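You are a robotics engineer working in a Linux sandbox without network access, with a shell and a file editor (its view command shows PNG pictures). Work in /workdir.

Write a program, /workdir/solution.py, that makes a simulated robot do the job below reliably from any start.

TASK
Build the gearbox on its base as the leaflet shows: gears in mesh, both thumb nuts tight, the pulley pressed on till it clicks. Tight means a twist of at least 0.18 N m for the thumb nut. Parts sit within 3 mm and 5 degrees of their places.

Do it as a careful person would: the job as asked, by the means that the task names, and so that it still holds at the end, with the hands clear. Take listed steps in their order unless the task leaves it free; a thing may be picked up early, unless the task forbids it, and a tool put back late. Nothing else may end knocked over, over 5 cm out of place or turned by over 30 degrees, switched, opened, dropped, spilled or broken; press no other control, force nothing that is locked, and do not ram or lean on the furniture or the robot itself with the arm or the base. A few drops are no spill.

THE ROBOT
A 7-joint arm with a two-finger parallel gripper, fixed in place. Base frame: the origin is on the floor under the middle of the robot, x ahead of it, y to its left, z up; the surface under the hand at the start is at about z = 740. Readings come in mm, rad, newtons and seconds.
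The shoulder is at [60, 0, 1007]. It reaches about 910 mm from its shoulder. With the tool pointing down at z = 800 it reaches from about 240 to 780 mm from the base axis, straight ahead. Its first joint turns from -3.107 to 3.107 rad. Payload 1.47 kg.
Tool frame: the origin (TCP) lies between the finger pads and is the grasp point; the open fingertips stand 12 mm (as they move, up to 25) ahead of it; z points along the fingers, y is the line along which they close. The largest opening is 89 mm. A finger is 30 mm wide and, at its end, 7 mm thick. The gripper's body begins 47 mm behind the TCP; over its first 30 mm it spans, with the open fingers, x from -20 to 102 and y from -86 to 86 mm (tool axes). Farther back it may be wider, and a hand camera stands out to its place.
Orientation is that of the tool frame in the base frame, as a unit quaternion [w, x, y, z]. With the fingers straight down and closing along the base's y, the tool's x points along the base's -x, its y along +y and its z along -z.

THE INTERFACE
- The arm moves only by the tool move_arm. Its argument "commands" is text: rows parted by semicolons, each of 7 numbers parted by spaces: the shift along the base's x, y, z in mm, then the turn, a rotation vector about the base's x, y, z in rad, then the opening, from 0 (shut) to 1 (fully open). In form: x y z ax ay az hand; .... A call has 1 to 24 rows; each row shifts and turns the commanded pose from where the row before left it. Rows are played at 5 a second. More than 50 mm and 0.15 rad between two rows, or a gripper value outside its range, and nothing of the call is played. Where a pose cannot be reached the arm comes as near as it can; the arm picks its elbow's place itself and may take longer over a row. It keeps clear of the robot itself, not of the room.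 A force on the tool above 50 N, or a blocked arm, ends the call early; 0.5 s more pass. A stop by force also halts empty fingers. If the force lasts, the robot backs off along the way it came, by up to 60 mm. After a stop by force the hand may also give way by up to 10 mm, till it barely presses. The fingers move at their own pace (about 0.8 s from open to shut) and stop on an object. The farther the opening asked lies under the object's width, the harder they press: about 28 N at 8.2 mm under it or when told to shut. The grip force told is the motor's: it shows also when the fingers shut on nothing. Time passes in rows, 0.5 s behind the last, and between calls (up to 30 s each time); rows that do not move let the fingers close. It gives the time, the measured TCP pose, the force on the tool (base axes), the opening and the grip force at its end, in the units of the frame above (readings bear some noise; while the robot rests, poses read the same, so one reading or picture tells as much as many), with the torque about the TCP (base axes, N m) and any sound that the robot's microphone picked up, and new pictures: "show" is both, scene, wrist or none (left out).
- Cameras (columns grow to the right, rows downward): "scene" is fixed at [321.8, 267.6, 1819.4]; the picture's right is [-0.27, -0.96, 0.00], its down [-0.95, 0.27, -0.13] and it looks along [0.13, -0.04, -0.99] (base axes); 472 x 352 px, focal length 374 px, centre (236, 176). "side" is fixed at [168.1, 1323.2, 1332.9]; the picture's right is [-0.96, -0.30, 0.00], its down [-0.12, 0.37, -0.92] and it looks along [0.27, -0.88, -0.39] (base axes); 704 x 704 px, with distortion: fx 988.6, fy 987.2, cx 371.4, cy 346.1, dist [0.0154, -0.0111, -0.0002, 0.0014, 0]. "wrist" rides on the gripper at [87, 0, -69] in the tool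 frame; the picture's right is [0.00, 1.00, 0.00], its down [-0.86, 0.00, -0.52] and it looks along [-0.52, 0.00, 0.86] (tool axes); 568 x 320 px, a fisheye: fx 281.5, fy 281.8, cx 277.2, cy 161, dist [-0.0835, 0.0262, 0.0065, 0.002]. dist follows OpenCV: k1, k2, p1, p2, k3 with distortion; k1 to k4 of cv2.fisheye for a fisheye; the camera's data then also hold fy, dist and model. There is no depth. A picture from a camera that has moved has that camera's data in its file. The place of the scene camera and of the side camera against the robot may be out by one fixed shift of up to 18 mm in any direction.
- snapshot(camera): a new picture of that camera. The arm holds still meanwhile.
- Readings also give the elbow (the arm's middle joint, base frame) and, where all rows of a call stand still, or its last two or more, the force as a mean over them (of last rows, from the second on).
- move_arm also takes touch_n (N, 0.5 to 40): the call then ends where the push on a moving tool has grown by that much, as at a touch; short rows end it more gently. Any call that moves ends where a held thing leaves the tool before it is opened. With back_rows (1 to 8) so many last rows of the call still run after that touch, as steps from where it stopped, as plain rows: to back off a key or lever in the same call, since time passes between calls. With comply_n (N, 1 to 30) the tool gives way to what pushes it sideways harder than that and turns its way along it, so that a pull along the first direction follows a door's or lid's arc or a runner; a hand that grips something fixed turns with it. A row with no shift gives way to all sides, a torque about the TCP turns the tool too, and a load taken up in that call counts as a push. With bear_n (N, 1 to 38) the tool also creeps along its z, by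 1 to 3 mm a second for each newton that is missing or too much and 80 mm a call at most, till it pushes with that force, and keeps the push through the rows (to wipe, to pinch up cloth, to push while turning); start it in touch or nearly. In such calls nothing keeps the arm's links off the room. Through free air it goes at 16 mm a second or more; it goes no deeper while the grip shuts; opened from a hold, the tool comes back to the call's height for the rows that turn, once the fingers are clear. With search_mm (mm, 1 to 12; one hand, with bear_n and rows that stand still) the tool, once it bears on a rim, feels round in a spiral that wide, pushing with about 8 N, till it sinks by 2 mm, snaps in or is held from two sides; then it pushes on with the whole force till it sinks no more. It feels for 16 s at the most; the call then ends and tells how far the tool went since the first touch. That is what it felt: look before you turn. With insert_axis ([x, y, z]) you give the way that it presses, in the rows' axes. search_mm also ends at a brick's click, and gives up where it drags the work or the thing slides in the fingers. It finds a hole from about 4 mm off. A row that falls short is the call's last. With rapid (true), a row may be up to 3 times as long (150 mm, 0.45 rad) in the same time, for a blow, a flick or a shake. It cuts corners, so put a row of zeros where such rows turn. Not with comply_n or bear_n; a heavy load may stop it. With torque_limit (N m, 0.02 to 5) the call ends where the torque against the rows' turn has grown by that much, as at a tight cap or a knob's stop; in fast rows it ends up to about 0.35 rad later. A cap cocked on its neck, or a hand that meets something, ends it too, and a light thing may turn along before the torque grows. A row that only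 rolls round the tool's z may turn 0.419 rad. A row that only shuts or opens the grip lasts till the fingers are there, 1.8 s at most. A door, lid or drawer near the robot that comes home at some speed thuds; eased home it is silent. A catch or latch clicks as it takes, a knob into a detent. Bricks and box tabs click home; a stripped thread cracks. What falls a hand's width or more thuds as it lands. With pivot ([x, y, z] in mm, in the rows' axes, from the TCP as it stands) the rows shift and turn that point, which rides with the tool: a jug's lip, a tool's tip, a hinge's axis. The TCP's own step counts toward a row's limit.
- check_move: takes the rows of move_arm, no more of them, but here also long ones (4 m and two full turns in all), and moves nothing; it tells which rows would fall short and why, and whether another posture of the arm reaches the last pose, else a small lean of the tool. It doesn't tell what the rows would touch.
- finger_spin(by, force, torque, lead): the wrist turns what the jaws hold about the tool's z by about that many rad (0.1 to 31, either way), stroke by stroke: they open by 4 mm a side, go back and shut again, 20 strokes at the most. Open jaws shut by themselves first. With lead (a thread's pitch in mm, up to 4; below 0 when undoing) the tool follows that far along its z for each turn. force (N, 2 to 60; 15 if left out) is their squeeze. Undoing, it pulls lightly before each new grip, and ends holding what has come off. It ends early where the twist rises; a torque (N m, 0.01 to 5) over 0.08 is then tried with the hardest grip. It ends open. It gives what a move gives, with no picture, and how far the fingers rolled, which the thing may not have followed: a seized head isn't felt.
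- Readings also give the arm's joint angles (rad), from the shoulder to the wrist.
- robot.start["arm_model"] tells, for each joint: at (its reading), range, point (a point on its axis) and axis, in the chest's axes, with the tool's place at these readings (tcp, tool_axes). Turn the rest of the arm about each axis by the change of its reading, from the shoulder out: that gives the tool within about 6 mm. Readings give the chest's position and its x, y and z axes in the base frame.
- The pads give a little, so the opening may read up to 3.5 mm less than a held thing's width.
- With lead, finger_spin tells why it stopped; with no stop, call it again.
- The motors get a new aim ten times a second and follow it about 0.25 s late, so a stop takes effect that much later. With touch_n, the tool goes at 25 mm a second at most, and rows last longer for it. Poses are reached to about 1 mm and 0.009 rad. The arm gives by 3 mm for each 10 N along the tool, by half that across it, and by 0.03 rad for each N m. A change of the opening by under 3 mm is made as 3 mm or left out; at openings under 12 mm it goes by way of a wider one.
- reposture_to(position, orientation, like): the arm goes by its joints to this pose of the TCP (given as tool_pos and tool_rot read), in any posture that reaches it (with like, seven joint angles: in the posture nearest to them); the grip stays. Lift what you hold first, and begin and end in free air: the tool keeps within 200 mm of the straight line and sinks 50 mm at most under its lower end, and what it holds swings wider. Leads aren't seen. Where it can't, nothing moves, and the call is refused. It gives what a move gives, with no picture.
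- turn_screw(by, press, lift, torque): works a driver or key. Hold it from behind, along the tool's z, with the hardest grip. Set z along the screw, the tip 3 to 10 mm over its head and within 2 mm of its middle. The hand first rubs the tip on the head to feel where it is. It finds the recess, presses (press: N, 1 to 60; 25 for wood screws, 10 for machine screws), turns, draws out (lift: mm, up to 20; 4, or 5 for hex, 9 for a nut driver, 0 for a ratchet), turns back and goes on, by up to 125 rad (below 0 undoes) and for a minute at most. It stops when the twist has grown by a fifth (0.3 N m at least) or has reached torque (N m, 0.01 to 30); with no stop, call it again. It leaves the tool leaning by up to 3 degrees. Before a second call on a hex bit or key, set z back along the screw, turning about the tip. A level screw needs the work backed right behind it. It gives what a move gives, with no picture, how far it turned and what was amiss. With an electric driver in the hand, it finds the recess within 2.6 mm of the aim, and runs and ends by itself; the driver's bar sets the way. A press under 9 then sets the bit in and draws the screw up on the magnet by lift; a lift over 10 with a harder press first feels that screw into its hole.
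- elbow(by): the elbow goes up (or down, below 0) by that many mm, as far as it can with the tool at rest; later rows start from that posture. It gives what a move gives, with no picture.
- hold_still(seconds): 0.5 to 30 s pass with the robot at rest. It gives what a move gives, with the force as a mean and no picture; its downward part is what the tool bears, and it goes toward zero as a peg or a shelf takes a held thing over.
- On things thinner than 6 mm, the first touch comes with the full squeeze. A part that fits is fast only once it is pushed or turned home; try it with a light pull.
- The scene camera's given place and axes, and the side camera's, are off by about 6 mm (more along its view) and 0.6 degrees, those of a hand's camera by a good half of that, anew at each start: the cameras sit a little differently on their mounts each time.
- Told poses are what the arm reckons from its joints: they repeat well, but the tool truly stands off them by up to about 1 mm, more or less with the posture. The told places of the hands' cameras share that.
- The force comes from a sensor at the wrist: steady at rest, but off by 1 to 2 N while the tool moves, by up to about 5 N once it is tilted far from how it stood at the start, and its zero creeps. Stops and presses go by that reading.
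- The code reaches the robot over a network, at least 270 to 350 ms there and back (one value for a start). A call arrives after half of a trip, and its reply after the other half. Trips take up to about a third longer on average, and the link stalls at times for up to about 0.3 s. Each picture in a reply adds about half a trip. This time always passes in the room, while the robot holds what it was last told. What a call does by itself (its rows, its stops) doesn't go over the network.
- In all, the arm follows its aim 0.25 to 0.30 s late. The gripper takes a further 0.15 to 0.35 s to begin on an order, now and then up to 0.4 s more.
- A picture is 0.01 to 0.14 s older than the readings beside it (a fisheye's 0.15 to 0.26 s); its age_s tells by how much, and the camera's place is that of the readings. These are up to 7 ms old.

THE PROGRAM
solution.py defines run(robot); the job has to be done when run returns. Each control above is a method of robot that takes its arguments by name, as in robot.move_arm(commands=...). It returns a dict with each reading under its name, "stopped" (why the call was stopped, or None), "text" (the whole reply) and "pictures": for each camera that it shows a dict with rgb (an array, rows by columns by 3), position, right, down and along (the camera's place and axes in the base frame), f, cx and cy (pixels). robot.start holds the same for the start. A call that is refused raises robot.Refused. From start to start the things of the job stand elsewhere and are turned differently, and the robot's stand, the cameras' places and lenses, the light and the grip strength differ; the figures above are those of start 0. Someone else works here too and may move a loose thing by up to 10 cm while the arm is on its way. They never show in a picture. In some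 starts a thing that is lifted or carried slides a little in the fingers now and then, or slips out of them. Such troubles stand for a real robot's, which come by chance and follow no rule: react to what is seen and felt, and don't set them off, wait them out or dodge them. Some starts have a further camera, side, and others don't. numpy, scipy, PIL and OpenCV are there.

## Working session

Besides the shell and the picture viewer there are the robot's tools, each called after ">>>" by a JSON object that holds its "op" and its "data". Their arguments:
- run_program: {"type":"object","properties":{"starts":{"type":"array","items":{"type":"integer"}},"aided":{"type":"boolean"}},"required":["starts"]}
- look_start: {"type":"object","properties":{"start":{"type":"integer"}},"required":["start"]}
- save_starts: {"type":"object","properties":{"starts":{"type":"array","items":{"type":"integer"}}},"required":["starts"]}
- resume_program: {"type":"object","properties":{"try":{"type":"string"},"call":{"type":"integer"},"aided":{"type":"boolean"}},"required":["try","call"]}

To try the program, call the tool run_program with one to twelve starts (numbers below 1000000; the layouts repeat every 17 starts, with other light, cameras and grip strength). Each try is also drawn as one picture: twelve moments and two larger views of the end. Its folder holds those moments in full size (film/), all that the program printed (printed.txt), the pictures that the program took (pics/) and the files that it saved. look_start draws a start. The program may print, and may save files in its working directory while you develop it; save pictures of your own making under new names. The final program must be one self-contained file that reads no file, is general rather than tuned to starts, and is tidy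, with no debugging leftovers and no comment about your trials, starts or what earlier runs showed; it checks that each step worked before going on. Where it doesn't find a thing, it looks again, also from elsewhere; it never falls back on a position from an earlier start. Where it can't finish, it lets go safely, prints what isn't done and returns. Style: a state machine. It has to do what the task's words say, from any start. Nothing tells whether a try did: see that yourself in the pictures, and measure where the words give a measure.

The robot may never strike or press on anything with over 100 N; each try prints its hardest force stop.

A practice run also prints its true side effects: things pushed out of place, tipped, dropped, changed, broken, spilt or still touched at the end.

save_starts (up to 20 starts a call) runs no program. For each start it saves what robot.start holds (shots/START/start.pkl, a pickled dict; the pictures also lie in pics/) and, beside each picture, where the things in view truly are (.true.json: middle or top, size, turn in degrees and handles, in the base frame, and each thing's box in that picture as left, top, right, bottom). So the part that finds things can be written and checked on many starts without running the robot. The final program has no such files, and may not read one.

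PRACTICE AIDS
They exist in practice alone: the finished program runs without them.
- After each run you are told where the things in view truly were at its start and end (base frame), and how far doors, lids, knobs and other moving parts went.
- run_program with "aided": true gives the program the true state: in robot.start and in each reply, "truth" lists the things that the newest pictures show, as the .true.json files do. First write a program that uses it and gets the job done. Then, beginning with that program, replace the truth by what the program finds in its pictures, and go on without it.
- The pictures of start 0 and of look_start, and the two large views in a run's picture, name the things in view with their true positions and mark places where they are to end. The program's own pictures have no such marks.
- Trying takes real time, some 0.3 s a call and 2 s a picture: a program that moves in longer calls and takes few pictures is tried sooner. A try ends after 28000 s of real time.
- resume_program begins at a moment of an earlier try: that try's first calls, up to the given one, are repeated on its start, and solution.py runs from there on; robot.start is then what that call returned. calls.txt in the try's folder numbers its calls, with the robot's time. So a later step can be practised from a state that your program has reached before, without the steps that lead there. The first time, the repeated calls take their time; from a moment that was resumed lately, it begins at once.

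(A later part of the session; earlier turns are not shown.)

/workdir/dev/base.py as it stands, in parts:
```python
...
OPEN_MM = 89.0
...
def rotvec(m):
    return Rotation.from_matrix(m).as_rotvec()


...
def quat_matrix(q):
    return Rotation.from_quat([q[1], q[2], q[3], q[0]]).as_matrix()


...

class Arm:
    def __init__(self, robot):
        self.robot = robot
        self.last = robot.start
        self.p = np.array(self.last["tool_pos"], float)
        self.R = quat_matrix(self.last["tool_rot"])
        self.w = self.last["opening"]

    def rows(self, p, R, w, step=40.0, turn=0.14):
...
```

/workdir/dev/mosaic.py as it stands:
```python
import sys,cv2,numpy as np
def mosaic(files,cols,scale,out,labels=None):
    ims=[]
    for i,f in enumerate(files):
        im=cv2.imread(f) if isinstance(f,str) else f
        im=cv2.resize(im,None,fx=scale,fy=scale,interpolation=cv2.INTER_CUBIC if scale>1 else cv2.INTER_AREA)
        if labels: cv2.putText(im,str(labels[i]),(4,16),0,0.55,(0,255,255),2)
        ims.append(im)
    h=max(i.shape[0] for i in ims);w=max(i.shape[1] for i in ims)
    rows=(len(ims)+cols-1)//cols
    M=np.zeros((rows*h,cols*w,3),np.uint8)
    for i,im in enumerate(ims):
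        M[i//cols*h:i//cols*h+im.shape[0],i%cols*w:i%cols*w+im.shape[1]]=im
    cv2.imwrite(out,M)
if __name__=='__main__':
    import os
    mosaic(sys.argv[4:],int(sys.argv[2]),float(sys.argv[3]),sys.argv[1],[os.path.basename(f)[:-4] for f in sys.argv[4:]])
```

View /workdir/view/a.png

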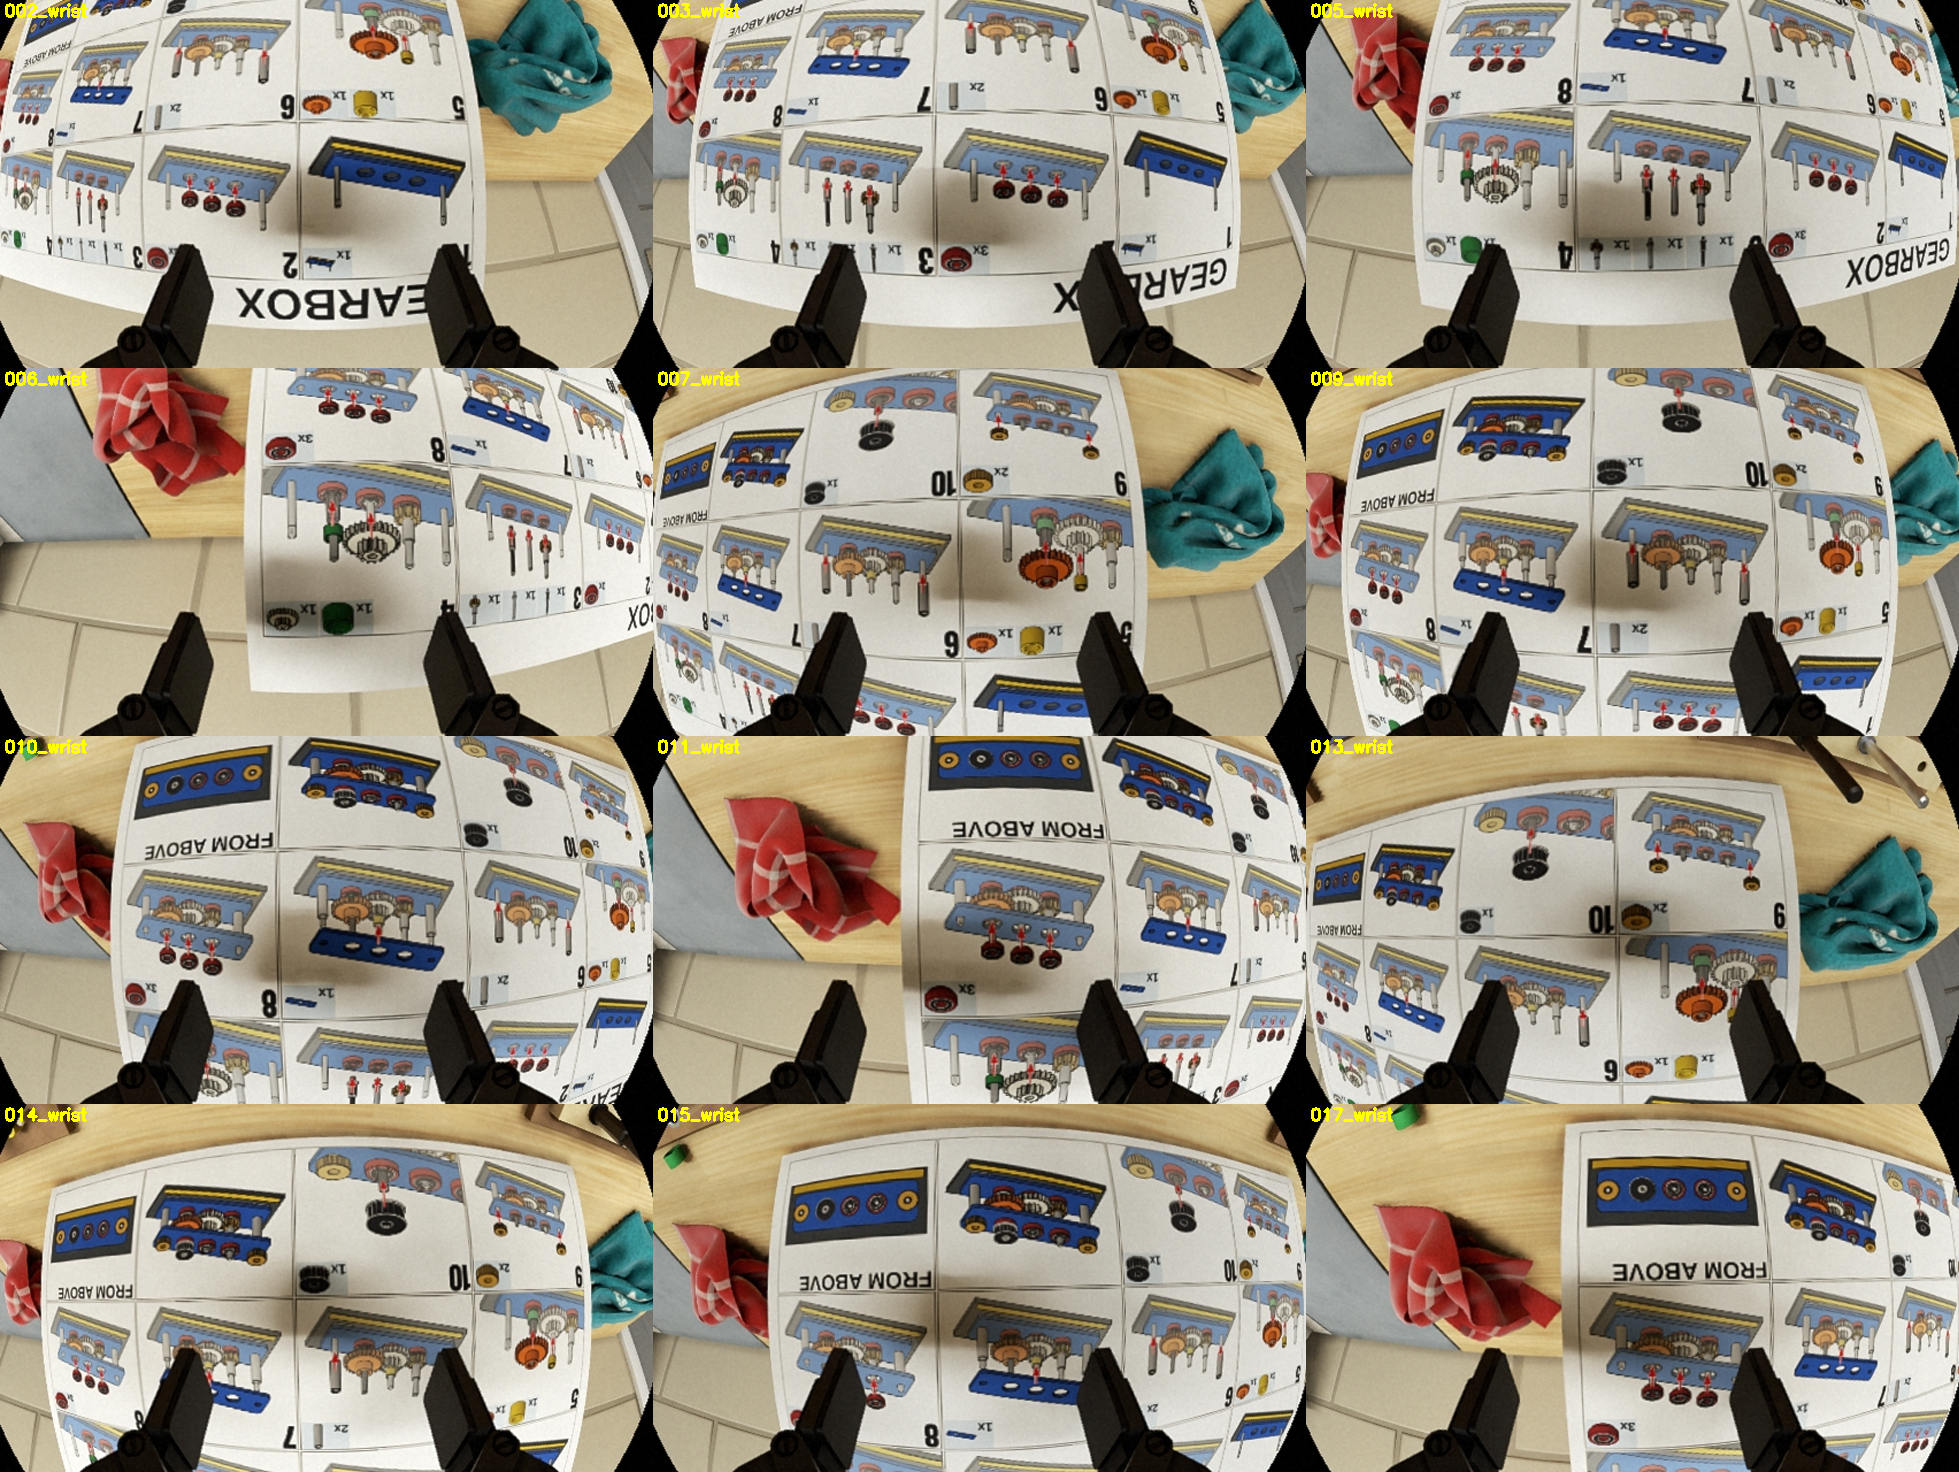

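```bash
cd /workdir && python3 - <<'E'
import sys; sys.path.insert(0,'dev')
from mosaic import *
P='runs/002_start16/pics/%03d_wrist.png'
def c(n,x,y): return cv2.imread(P%n)[y:y+140,x:x+180][::-1,::-1].copy()
mosaic([c(3,230,100),c(5,225,98),c(6,222,88),c(7,262,108),c(9,240,108),c(10,235,95),c(14,245,40),c(15,230,25),c(17,225,20)],3,3,'view/a.png')
mosaic([P%n for n in (19,21,22,24,26,27,28,30,31,32,34,35)] if False else sorted(__import__('glob').glob('runs/002_start16/pics/*wrist.png'))[13:25],3,1.15,'view/b.png',list(range(12)))
E
ls runs/002_start16/pics/*wrist.png | sed -n 14,40p | xargs -n1 basename | tr '\n' ' '
```

```text
019_wrist.png 021_wrist.png 022_wrist.png 023_wrist.png 024_wrist.png 026_wrist.png 027_wrist.png 028_wrist.png 030_wrist.png 031_wrist.png 033_wrist.png 034_wrist.png 035_wrist.png 037_wrist.png 
```

View /workdir/view/a.png

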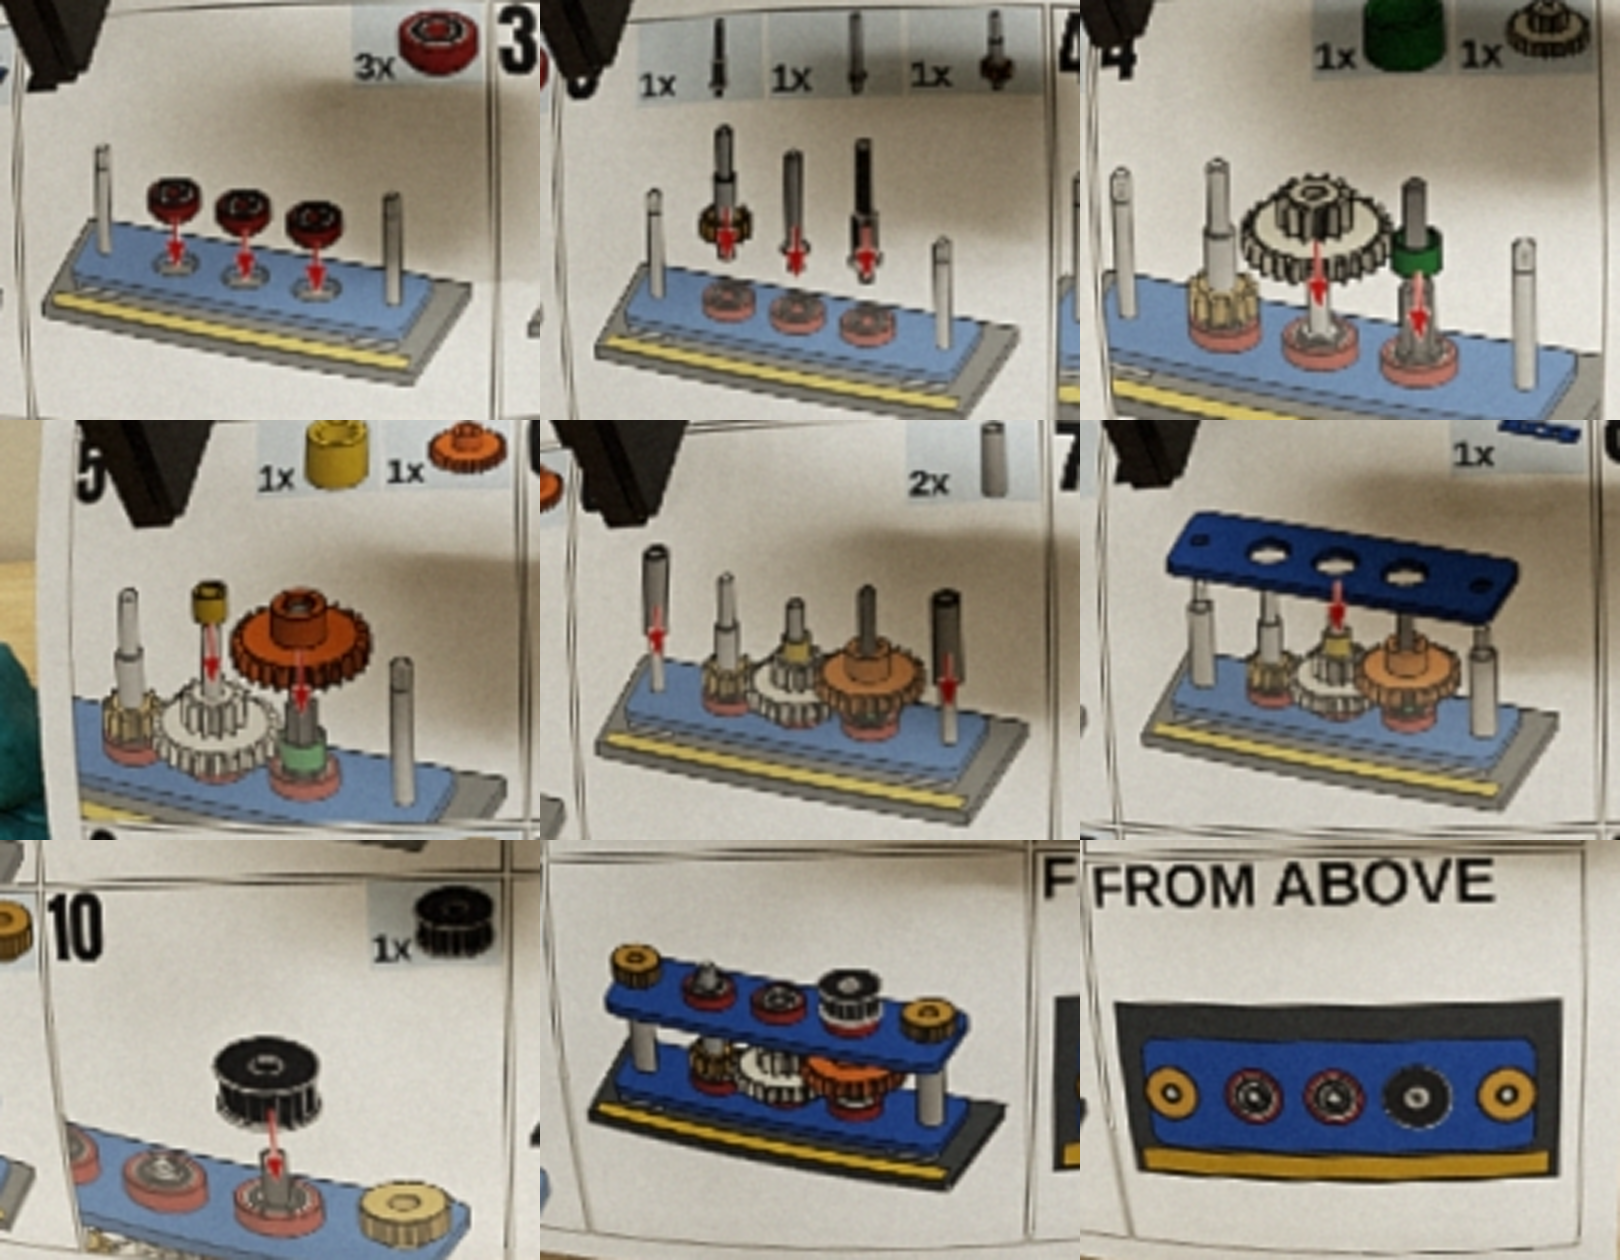

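View /workdir/view/b.png

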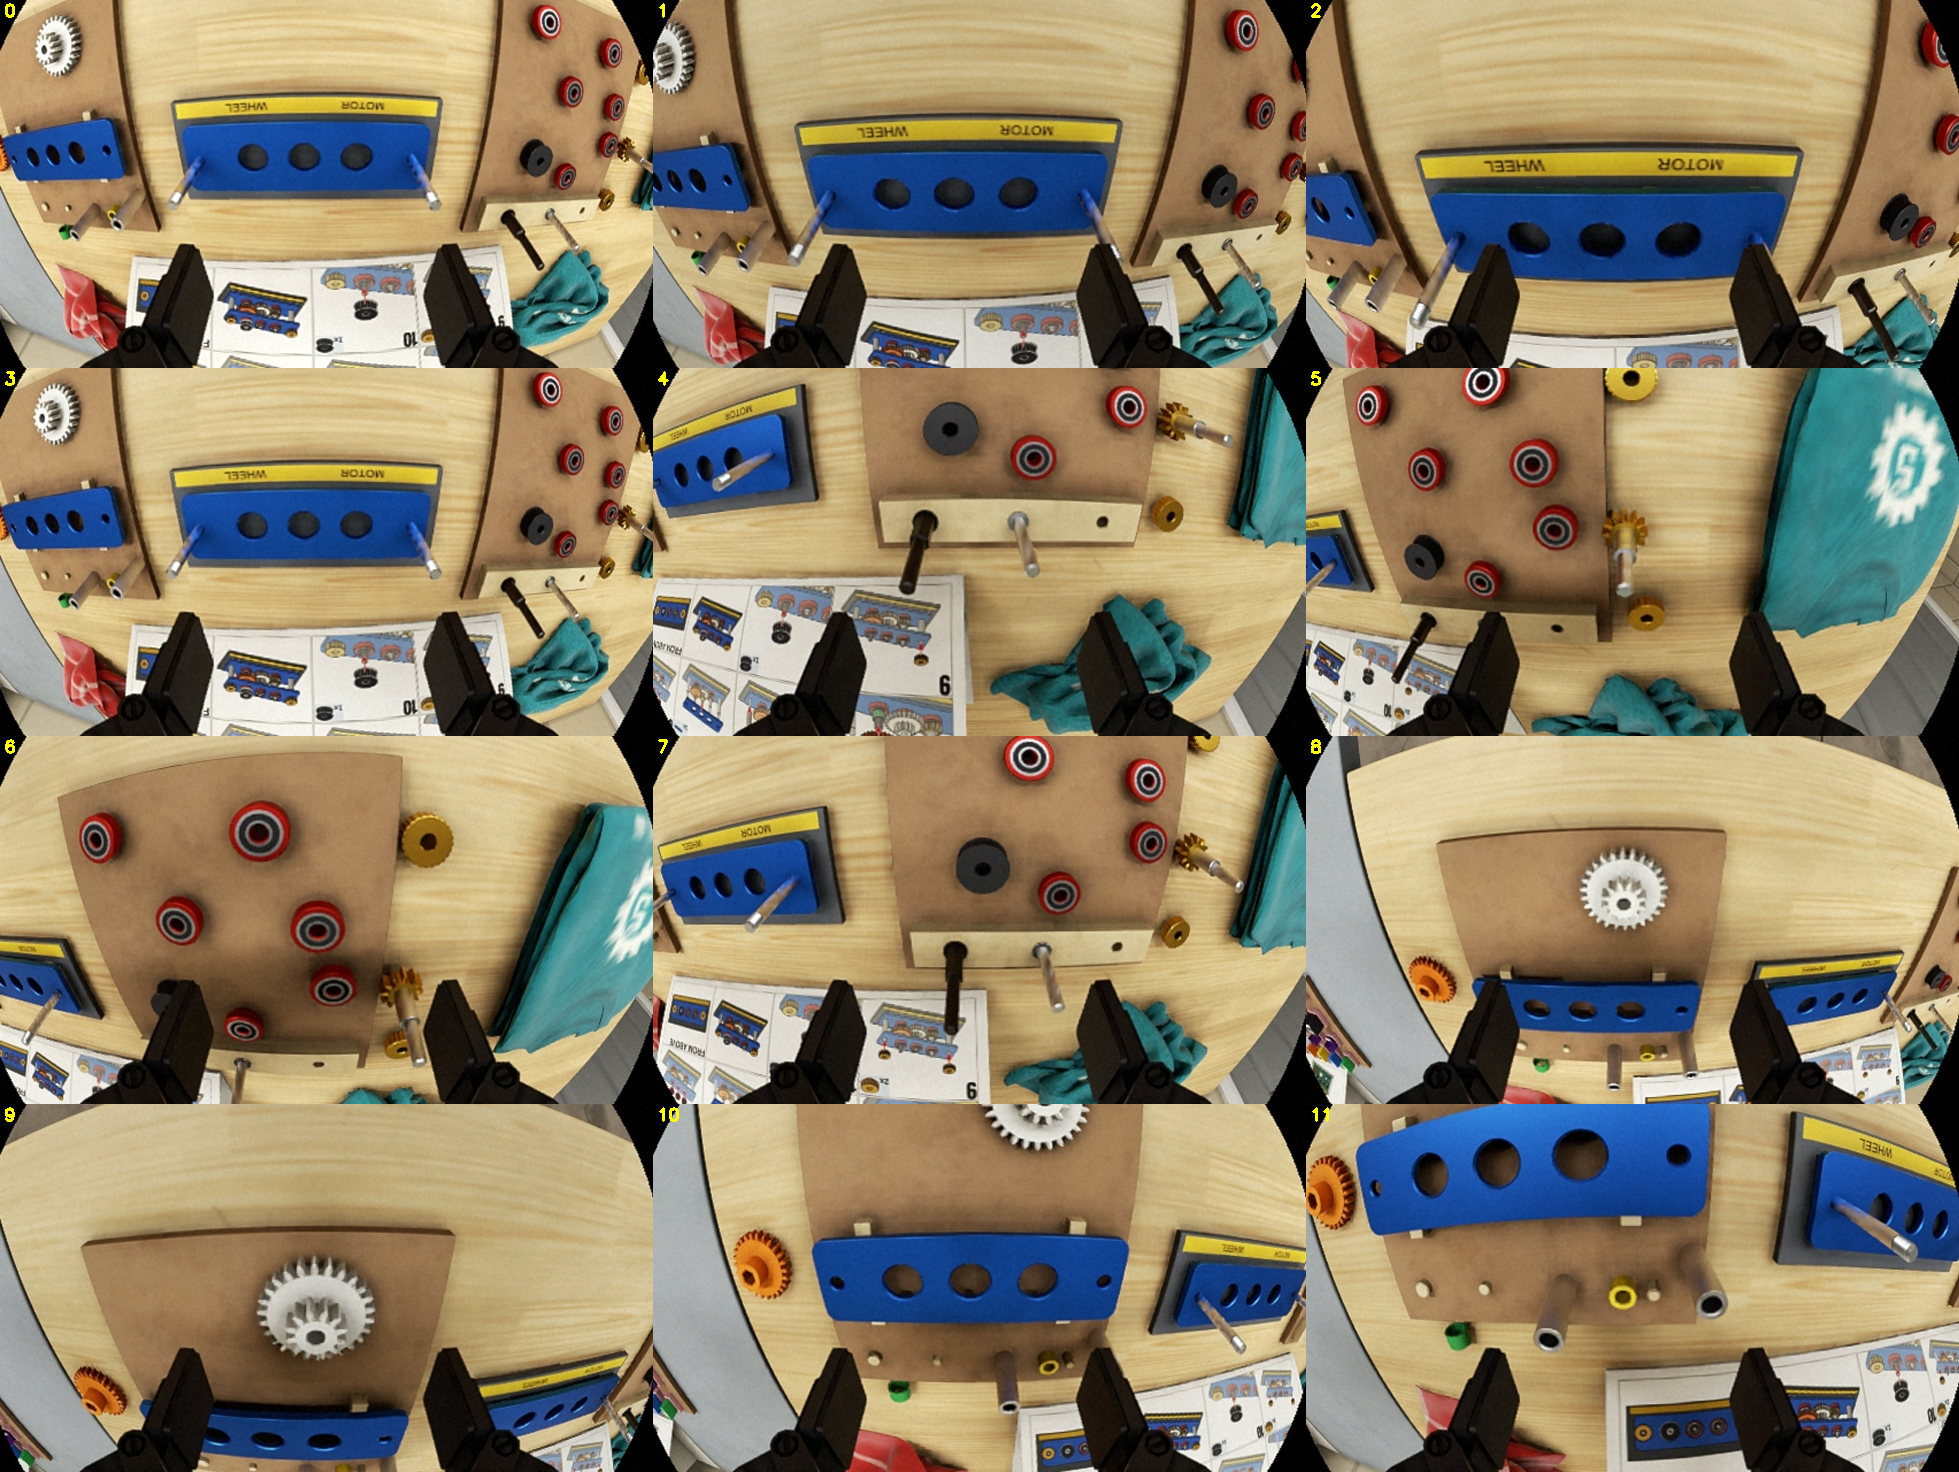

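```bash
cd /workdir
python3 - <<'E'
s=open('dev/base.py').read()
s=s[:s.index('class Arm:')]
s+='''
def tool_axes(phi, tau=0.0):
    e, up = np.array([math.cos(phi), math.sin(phi), 0.0]), np.array([0, 0, 1.0])
    x, z = math.cos(tau) * e + math.sin(tau) * up, math.sin(tau) * e - math.cos(tau) * up
    return np.column_stack([x, np.cross(z, x), z])


LOG = []


class Arm:
    def __init__(self, robot):
        self.robot = robot
        self.last = robot.start
        self.p = np.array(self.last["tool_pos"], float)
        self.R = quat_matrix(self.last["tool_rot"])
        self.w = self.last["opening"]
        guess = math.atan2(self.p[1], self.p[0] - 60) - self.last["joint angles"][6]
        phi = math.atan2(self.R[1, 0], self.R[0, 0])
        self.phi = phi + 2 * math.pi * round((guess - phi) / (2 * math.pi))
        self.tau = math.asin(self.R[2, 0])

    def rows(self, p, phi, tau, w, step=40.0, turn=0.14):
        dp = np.asarray(p, float) - self.p
        n = max(1, math.ceil(np.linalg.norm(dp) / step), math.ceil(math.hypot(phi - self.phi, tau - self.tau) / turn))
        out = []
        for i in range(1, n + 1):
            R = tool_axes(self.phi + (phi - self.phi) * i / n, self.tau + (tau - self.tau) * i / n)
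            out.append(list(dp / n) + list(rotvec(R @ self.R.T)) + [min(1, w / OPEN_MM)])
            self.R = R
        self.p, self.phi, self.tau, self.w = np.array(p, float), phi, tau, w
        return out

    def play(self, rows, tag="", **kw):
        show = kw.pop("show", None)
        for i in range(0, len(rows), 24):
            extra = {"show": show} if show and i + 24 >= len(rows) else {}
            self.last = self.robot.move_arm(commands="; ".join(" ".join("%.5f" % v for v in r) for r in rows[i:i + 24]), **kw, **extra)
            LOG.append(dict(self.last, cmd=self.p.copy(), cmdR=self.R.copy(), tag=tag))
            if self.last["stopped"]:
                self.p = np.array(self.last["tool_pos"], float)
                self.R = quat_matrix(self.last["tool_rot"])
                break
        return self.last

    def go(self, p=None, phi=None, tau=None, w=None, step=40.0, still=0, **kw):
        p = self.p if p is None else p
        phi = self.phi if phi is None else phi
        tau = self.tau if tau is None else tau
        w = self.w if w is None else w
        rows = self.rows(p, phi, tau, w, step)
        rows += [[0] * 6 + [min(1, w / OPEN_MM)]] * still
        return self.play(rows, **kw)


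def run(robot):
    import pickle
    try:
        main(robot)
    finally:
        pickle.dump(LOG, open("log.pkl", "wb"))
'''
open('dev/base.py','w').write(s)
E
cat > dev/exp2.py <<'E'

def main(robot):
    a = Arm(robot)
    D = math.radians
    B = np.array([470, -20, 0.0])
    a.go([420, -20, 930], D(130), 0, 89)
    for phi, z in [(130, 870), (90, 870), (45, 870), (0, 870), (-45, 870), (-90, 870), (-130, 870), (-130, 830), (-60, 830), (0, 825), (60, 830), (130, 830)]:
        a.go(B + [0, 0, z], D(phi), still=1, show="wrist", tag="base")
    a.go(B + [0, 0, 880], D(90))
    for tau in (-20, 25, 50):
        a.go(B + [0, 30 if tau > 0 else 0, 890], D(90), D(tau), still=1, show="wrist", tag="base")
        LOG.append(dict(robot.snapshot(camera="side"), tag="side"))
    a.go([370, -20, 880], D(90), 0)
    a.go([370, -20, 790])
    for w in (89, 60, 40, 28, 14, 0):
        a.go(w=w, still=5, show="wrist", tag="finger")
        LOG.append(dict(robot.snapshot(camera="side"), tag="side"))
    for d in ([0, 0, 0], [0, 0, 0], [.2, 0, 0], [.2, 0, 0], [.2, 0, 0], [-.2, 0, 0], [-.2, 0, 0], [-.5, 0, 0], [0, .3, 0], [0, .3, 0], [0, -.3, 0], [0, -1, 0], [0, 0, .3], [0, 0, -.3], [0, 0, -.3], [10, 0, 0], [-10, 0, 0], [0, 10, 0], [0, -10, 0], [0, 0, 10], [0, 0, -10]):
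        a.go(a.p + d, tag="step")
    for w in (0, 28, 56, 89):
        a.go([370, -20, 775], w=w, still=4, tag="pre")
        a.go([370, -20, 748], step=1.2, touch_n=3, tag="touch")
        a.go(still=2, tag="rest")
        a.go(a.p + [0, 0, 1], still=2, tag="rest")
    a.go([370, -20, 790], w=0, still=4)
    a.go([450, -20, 795])
    a.go([450, -20, 775], step=1, touch_n=3, tag="touch")
    a.go([450, -20, 880], w=89)
    for name, p, z in [("bearing", [360, 160], 800), ("pulley", [492, 170], 850), ("nut", [372, 352], 790), ("pinion", [463, 331], 845), ("plain", [542, 220], 865), ("hex", [542, 160], 865), ("double", [369, -246], 805), ("plate", [470, -280], 825), ("narrow", [543, -224], 825), ("wide", [584, -340], 790), ("output", [466, -436], 795)]:
        a.go([a.p[0], a.p[1], 880])
        a.go(p + [880])
        az = math.degrees(math.atan2(p[1], p[0] - 60))
        seq = [(70, 0), (125, 0), (125, -20)] if az > 0 else [(-70, 0), (-125, 0), (-125, -20)]
        a.go(phi=D(seq[0][0]), tau=0)
        for phi, tau in seq:
            a.go(p + [z + (25 if tau else 0)], D(phi), D(tau), still=1, show="wrist", tag=name)
    a.go([400, -300, 950], tau=0)
E
cat dev/base.py dev/exp2.py > solution.py
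```

```text
(no output)
```

>>> {"op": "run_program", "data": {"starts": [16], "aided": true}}

```text
start 16: the program ran to its end; ended at 263 s after 143 calls; force stops 0; side effects: none; picture: runs/003_start16/film.png
truly, at the start (base frame, mm): flange bearing middle [500.0, 228.0, 757.0], turned 149.0 degrees; flange bearing middle [418.0, 280.0, 757.0], turned -90.0 degrees; flange bearing middle [366.0, 254.0, 757.0], turned -7.0 degrees; flange bearing middle [414.0, 203.0, 757.0], turned -173.0 degrees; flange bearing middle [360.0, 160.0, 757.0], turned -90.0 degrees; flange bearing middle [460.0, 289.0, 757.0], turned -88.0 degrees; pinion shaft middle [463.0, 331.0, 779.0], turned 1.0 degrees; plain shaft middle [542.0, 220.0, 787.0], turned -90.0 degrees; hex shaft middle [542.0, 160.0, 794.0], turned -90.0 degrees; double gear middle [369.0, -246.0, 763.0], turned -47.0 degrees; wide spacer middle [584.0, -340.0, 749.0], turned -89.0 degrees; output gear middle [466.0, -436.0, 752.0], turned -146.0 degrees; narrow spacer middle [543.0, -224.0, 757.0], turned -39.0 degrees; long standoff middle [524.0, -188.0, 775.0], turned 150.0 degrees; long standoff middle [542.0, -256.0, 775.0], turned -90.0 degrees; bearing plate middle [470.0, -280.0, 764.0], turned -90.0 degrees
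truly, at the end (base frame, mm): flange bearing middle [500.0, 228.0, 757.0], turned 149.0 degrees; flange bearing middle [418.0, 280.0, 757.0], turned -90.0 degrees; flange bearing middle [366.0, 254.0, 757.0], turned -7.0 degrees; flange bearing middle [414.0, 203.0, 757.0], turned -173.0 degrees; flange bearing middle [360.0, 160.0, 757.0], turned -90.0 degrees; flange bearing middle [460.0, 289.0, 757.0], turned -88.0 degrees; pinion shaft middle [463.0, 331.0, 779.0], turned 1.0 degrees; plain shaft middle [542.0, 220.0, 787.0], turned -90.0 degrees; hex shaft middle [542.0, 160.0, 794.0], turned -90.0 degrees; double gear middle [393.0, -305.0, 763.0], turned -48.0 degrees; wide spacer middle [584.0, -340.0, 749.0], turned -89.0 degrees; output gear middle [466.0, -436.0, 752.0], turned -146.0 degrees; narrow spacer middle [543.0, -224.0, 757.0], turned -39.0 degrees; long standoff middle [524.0, -188.0, 775.0], turned 150.0 degrees; long standoff middle [542.0, -256.0, 775.0], turned -90.0 degrees; bearing plate middle [470.0, -280.0, 764.0], turned -90.0 degrees
```

```bash
cd /workdir && python3 - <<'E'
import sys; sys.path.insert(0,'dev')
from mosaic import *
from base import *
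import pickle
L=pickle.load(open('runs/003_start16/log.pkl','rb'))
np.set_printoptions(precision=2,suppress=True,linewidth=200)
names={}
for i,r in enumerate(L):
    for t in r.get('truth',[]) or []:
        names.setdefault(t['name'],t)
    if r['tag'] in('step','touch','rest') or (r['tag']=='base' and i<8):
        print(i,r['tag'],r['cmd'],np.array(r['tool_pos'])-r['cmd'],r['contact_force'],r['opening'],(r['stopped'] or '')[:30],r['joint angles'] if r['tag']=='base' else '')
for n,t in names.items():
    if n not in('flange bearing','pinion shaft','plain shaft','hex shaft','double gear','wide spacer','narrow spacer','long standoff','output gear','bearing plate'): print(t)
print([r for r in L if r['tag']=='touch'][0]['text'])
print([r for r in L if r['tag']=='side'][0].keys())
print(L[3]['pictures']['wrist']['position'],L[3]['pictures']['wrist']['right'].tolist())
print([(i,[t['centre'] for t in r['truth'] if t['name']=='double gear'],r.get('tool_pos')) for i,r in enumerate(L) if r.get('truth') and i>85 and any(t['name']=='double gear' for t in r['truth'])][:6])
mosaic([r['pictures']['side']['rgb'][150:500,200:600,::-1] for r in L if r['tag']=='side'],3,1.4,'view/a.png')
W=[(i,r) for i,r in enumerate(L) if 'wrist' in (r.get('pictures') or {})]
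print([(i,r['tag']) for i,r in W])
S=[x for x in W if x[1]['tag']=='finger']+[W[1],W[7],W[14]]
mosaic([r['pictures']['wrist']['rgb'][...,::-1] for i,r in S],3,1,'view/b.png',[i for i,r in S])
E
```

```text
1 base [470. -20. 870.] [ 0.2 -0.8  0.3] [0.2, -0.2, -0.1] 88.7  [0.705, -0.072, -0.752, 2.4, -0.07, 0.798, -2.269]
2 base [470. -20. 870.] [ 0.1 -0.7  0.3] [0.0, -0.2, 0.4] 88.7  [0.649, -0.07, -0.696, 2.402, -0.063, 0.796, -1.571]
3 base [470. -20. 870.] [ 0.1 -0.8  0.3] [0.2, -0.4, -0.1] 88.7  [0.592, -0.068, -0.641, 2.403, -0.054, 0.796, -0.796]
4 base [470. -20. 870.] [ 0.3 -0.4 -0.1] [0.0, -0.4, 0.2] 88.7  [0.538, -0.065, -0.586, 2.403, -0.047, 0.792, -0.012]
5 base [470. -20. 870.] [ 0.3 -0.5  0. ] [-0.3, -0.7, 0.0] 88.7  [0.487, -0.065, -0.534, 2.405, -0.044, 0.789, 0.77]
6 base [470. -20. 870.] [ 0.4 -0.5  0.1] [-0.1, -0.2, 0.1] 88.7  [0.436, -0.063, -0.485, 2.407, -0.042, 0.789, 1.552]
7 base [470. -20. 870.] [ 0.4 -0.5  0.2] [0.3, -0.5, 0.3] 88.7  [0.394, -0.061, -0.442, 2.405, -0.042, 0.789, 2.253]
34 step [370. -20. 790.] [ 0.1 -0.6  0.1] [0.1, -0.5, 0.5] 0.0  
35 step [370. -20. 790.] [ 0.1 -0.6  0.1] [-0.1, -0.7, 0.3] 0.0  
36 step [370.2 -20.  790. ] [-0.1 -0.6  0.1] [-0.2, -0.5, 0.2] 0.0  
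37 step [370.4 -20.  790. ] [-0.3 -0.6  0.1] [-0.1, -0.6, 0.0] 0.0  
38 step [370.6 -20.  790. ] [ 0.6 -1.2  0.4] [-0.2, -0.6, 0.4] 0.0  
39 step [370.4 -20.  790. ] [ 0.7 -1.1  0.3] [-0.4, -0.6, 0.3] 0.0  
40 step [370.2 -20.  790. ] [-0.2 -0.5  0. ] [-0.5, -0.2, 0.2] 0.0  
41 step [369.7 -20.  790. ] [ 0.4 -0.5  0.1] [-0.6, -0.2, 0.4] 0.0  
42 step [369.7 -19.7 790. ] [ 0.4 -0.8  0.1] [-0.6, 0.1, 0.1] 0.0  
43 step [369.7 -19.4 790. ] [ 0.4 -1.1  0.1] [-0.4, -0.1, 0.2] 0.0  
44 step [369.7 -19.7 790. ] [ 0.4 -0.8  0.1] [-0.8, 0.0, 0.5] 0.0  
45 step [369.7 -20.7 790. ] [-0.3 -1.2  0.2] [-0.1, -0.3, 0.3] 0.0  
46 step [369.7 -20.7 790.3] [-0.3 -1.1  0. ] [0.0, -0.1, 0.1] 0.0  
47 step [369.7 -20.7 790. ] [-0.3 -1.1  0.3] [-0.3, 0.1, 0.5] 0.0  
48 step [369.7 -20.7 789.7] [-0.3 -1.1  0.6] [-0.1, -0.1, 0.2] 0.0  
49 step [379.7 -20.7 789.7] [ 0.4  0.  -0.9] [-0.1, -0.2, 0.4] 0.0  
50 step [369.7 -20.7 789.7] [ 0.2 -0.7 -0.7] [-0.1, -0.4, 0.0] 0.0  
51 step [369.7 -10.7 789.7] [ 0.1 -0.2 -0.5] [-0.3, -0.5, 0.1] 0.0  
52 step [369.7 -20.7 789.7] [ 0.8 -0.9  0.4] [-0.4, -0.6, 0.3] 0.0  
53 step [369.7 -20.7 799.7] [ 0.1 -0.8  0.2] [-0.3, -0.5, 0.1] 0.0  
54 step [369.7 -20.7 789.7] [-0.6 -0.5 -0.1] [-0.2, -0.2, 0.3] 0.0  
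56 touch [370. -20. 748.] [ 0.7 -0.4 16.2] [0.0, -0.3, 0.3] 0.0 stopped in row 11: the force o 
57 rest [370.7 -20.4 764.2] [0. 0. 0.] [-0.2, -0.7, 0.3] 0.0  
58 rest [370.7 -20.4 765.2] [ 0.1 -0.1  0. ] [0.0, -0.3, -0.1] 0.0  
60 touch [370. -20. 748.] [ 0.5 -0.1 17. ] [-0.4, -0.2, 1.0] 28.1 stopped in row 11: the force o 
61 rest [370.5 -20.1 765. ] [-0.1 -0.1  0. ] [-0.8, -0.1, 0.1] 28.1  
62 rest [370.5 -20.1 766. ] [-0.8 -0.7  0. ] [-0.5, -0.2, -0.1] 28.1  
64 touch [370. -20. 748.] [-0.9  0.1 13.8] [-0.3, -0.8, 1.0] 56.0 stopped in row 13: the force o 
65 rest [369.1 -19.9 761.8] [0. 0. 0.] [-0.2, -0.5, 0.6] 56.0  
66 rest [369.1 -19.9 762.8] [ 0.1 -0.1  0.1] [-0.5, -0.5, 0.2] 56.0  
68 touch [370. -20. 748.] [ 0.1 -0.2  4.2] [-0.4, -0.7, 0.1] 88.7 stopped in row 21: the force o 
69 rest [370.1 -20.2 752.2] [0. 0. 0.] [-0.4, -0.3, -0.2] 88.7  
70 rest [370.1 -20.2 753.2] [-0.2  0.   0.2] [-0.3, -0.5, 0.1] 88.7  
73 touch [450. -20. 775.] [-0.2 -0.1  3.6] [-0.3, -0.7, 0.3] 0.0 stopped in row 19: the force o 
time: 90.3
tool_pos: [370.7, -20.4, 764.2]
tool_rot: [0.0, 0.707, 0.708, 0.0]
contact_force: [0.0, -0.3, 0.3]
torque: [0.06, -0.02, 0.0]
opening: 0.0
finger_force: 22.6
joint angles: [0.129, -0.047, -0.201, 2.817, -0.026, 0.37, -1.62]
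elbow: [99.0, -5.9, 1302.0]
joints allow a turn about the tool's z of: [4.712, -1.396]
chest position: [-0.0, -0.1, 1007.0]
chest axes: [[1.0, 0.0, 0.0], [0.0, 1.0, 0.0], [0.0, 0.0, 1.0]]
stopped in row 11: the force on the tool changed by as much as was asked; the commanded pose now lies on the row's line, as far along as the tool got
dict_keys(['stopped', 'text', 'taken', 'truth', 'pictures', 'tag'])
[530.6  39.9 938.9] [0.7069, -0.7073, -0.0013]
[(86, [[369.0, -246.0, 763.0]], [492.3, 170.2, 875.1]), (87, [[369.0, -246.0, 763.0]], [492.0, 169.9, 880.1]), (88, [[369.0, -246.0, 763.0]], [372.0, 351.5, 880.0]), (89, [[369.0, -246.0, 763.0]], [372.9, 351.8, 880.0]), (90, [[369.0, -246.0, 763.0]], [371.6, 351.5, 789.7]), (91, [[369.0, -246.0, 763.0]], [372.3, 352.3, 790.1])]
[(1, 'base'), (2, 'base'), (3, 'base'), (4, 'base'), (5, 'base'), (6, 'base'), (7, 'base'), (8, 'base'), (9, 'base'), (10, 'base'), (11, 'base'), (12, 'base'), (14, 'base'), (16, 'base'), (18, 'base'), (22, 'finger'), (24, 'finger'), (26, 'finger'), (28, 'finger'), (30, 'finger'), (32, 'finger'), (78, 'bearing'), (79, 'bearing'), (80, 'bearing'), (84, 'pulley'), (85, 'pulley'), (86, 'pulley'), (90, 'nut'), (91, 'nut'), (92, 'nut'), (96, 'pinion'), (97, 'pinion'), (98, 'pinion'), (102, 'plain'), (103, 'plain'), (104, 'plain'), (108, 'hex'), (109, 'hex'), (110, 'hex'), (115, 'double'), (116, 'double'), (117, 'double'), (121, 'plate'), (122, 'plate'), (123, 'plate'), (127, 'narrow'), (128, 'narrow'), (129, 'narrow'), (133, 'wide'), (134, 'wide'), (135, 'wide'), (139, 'output'), (140, 'output'), (141, 'output')]
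```

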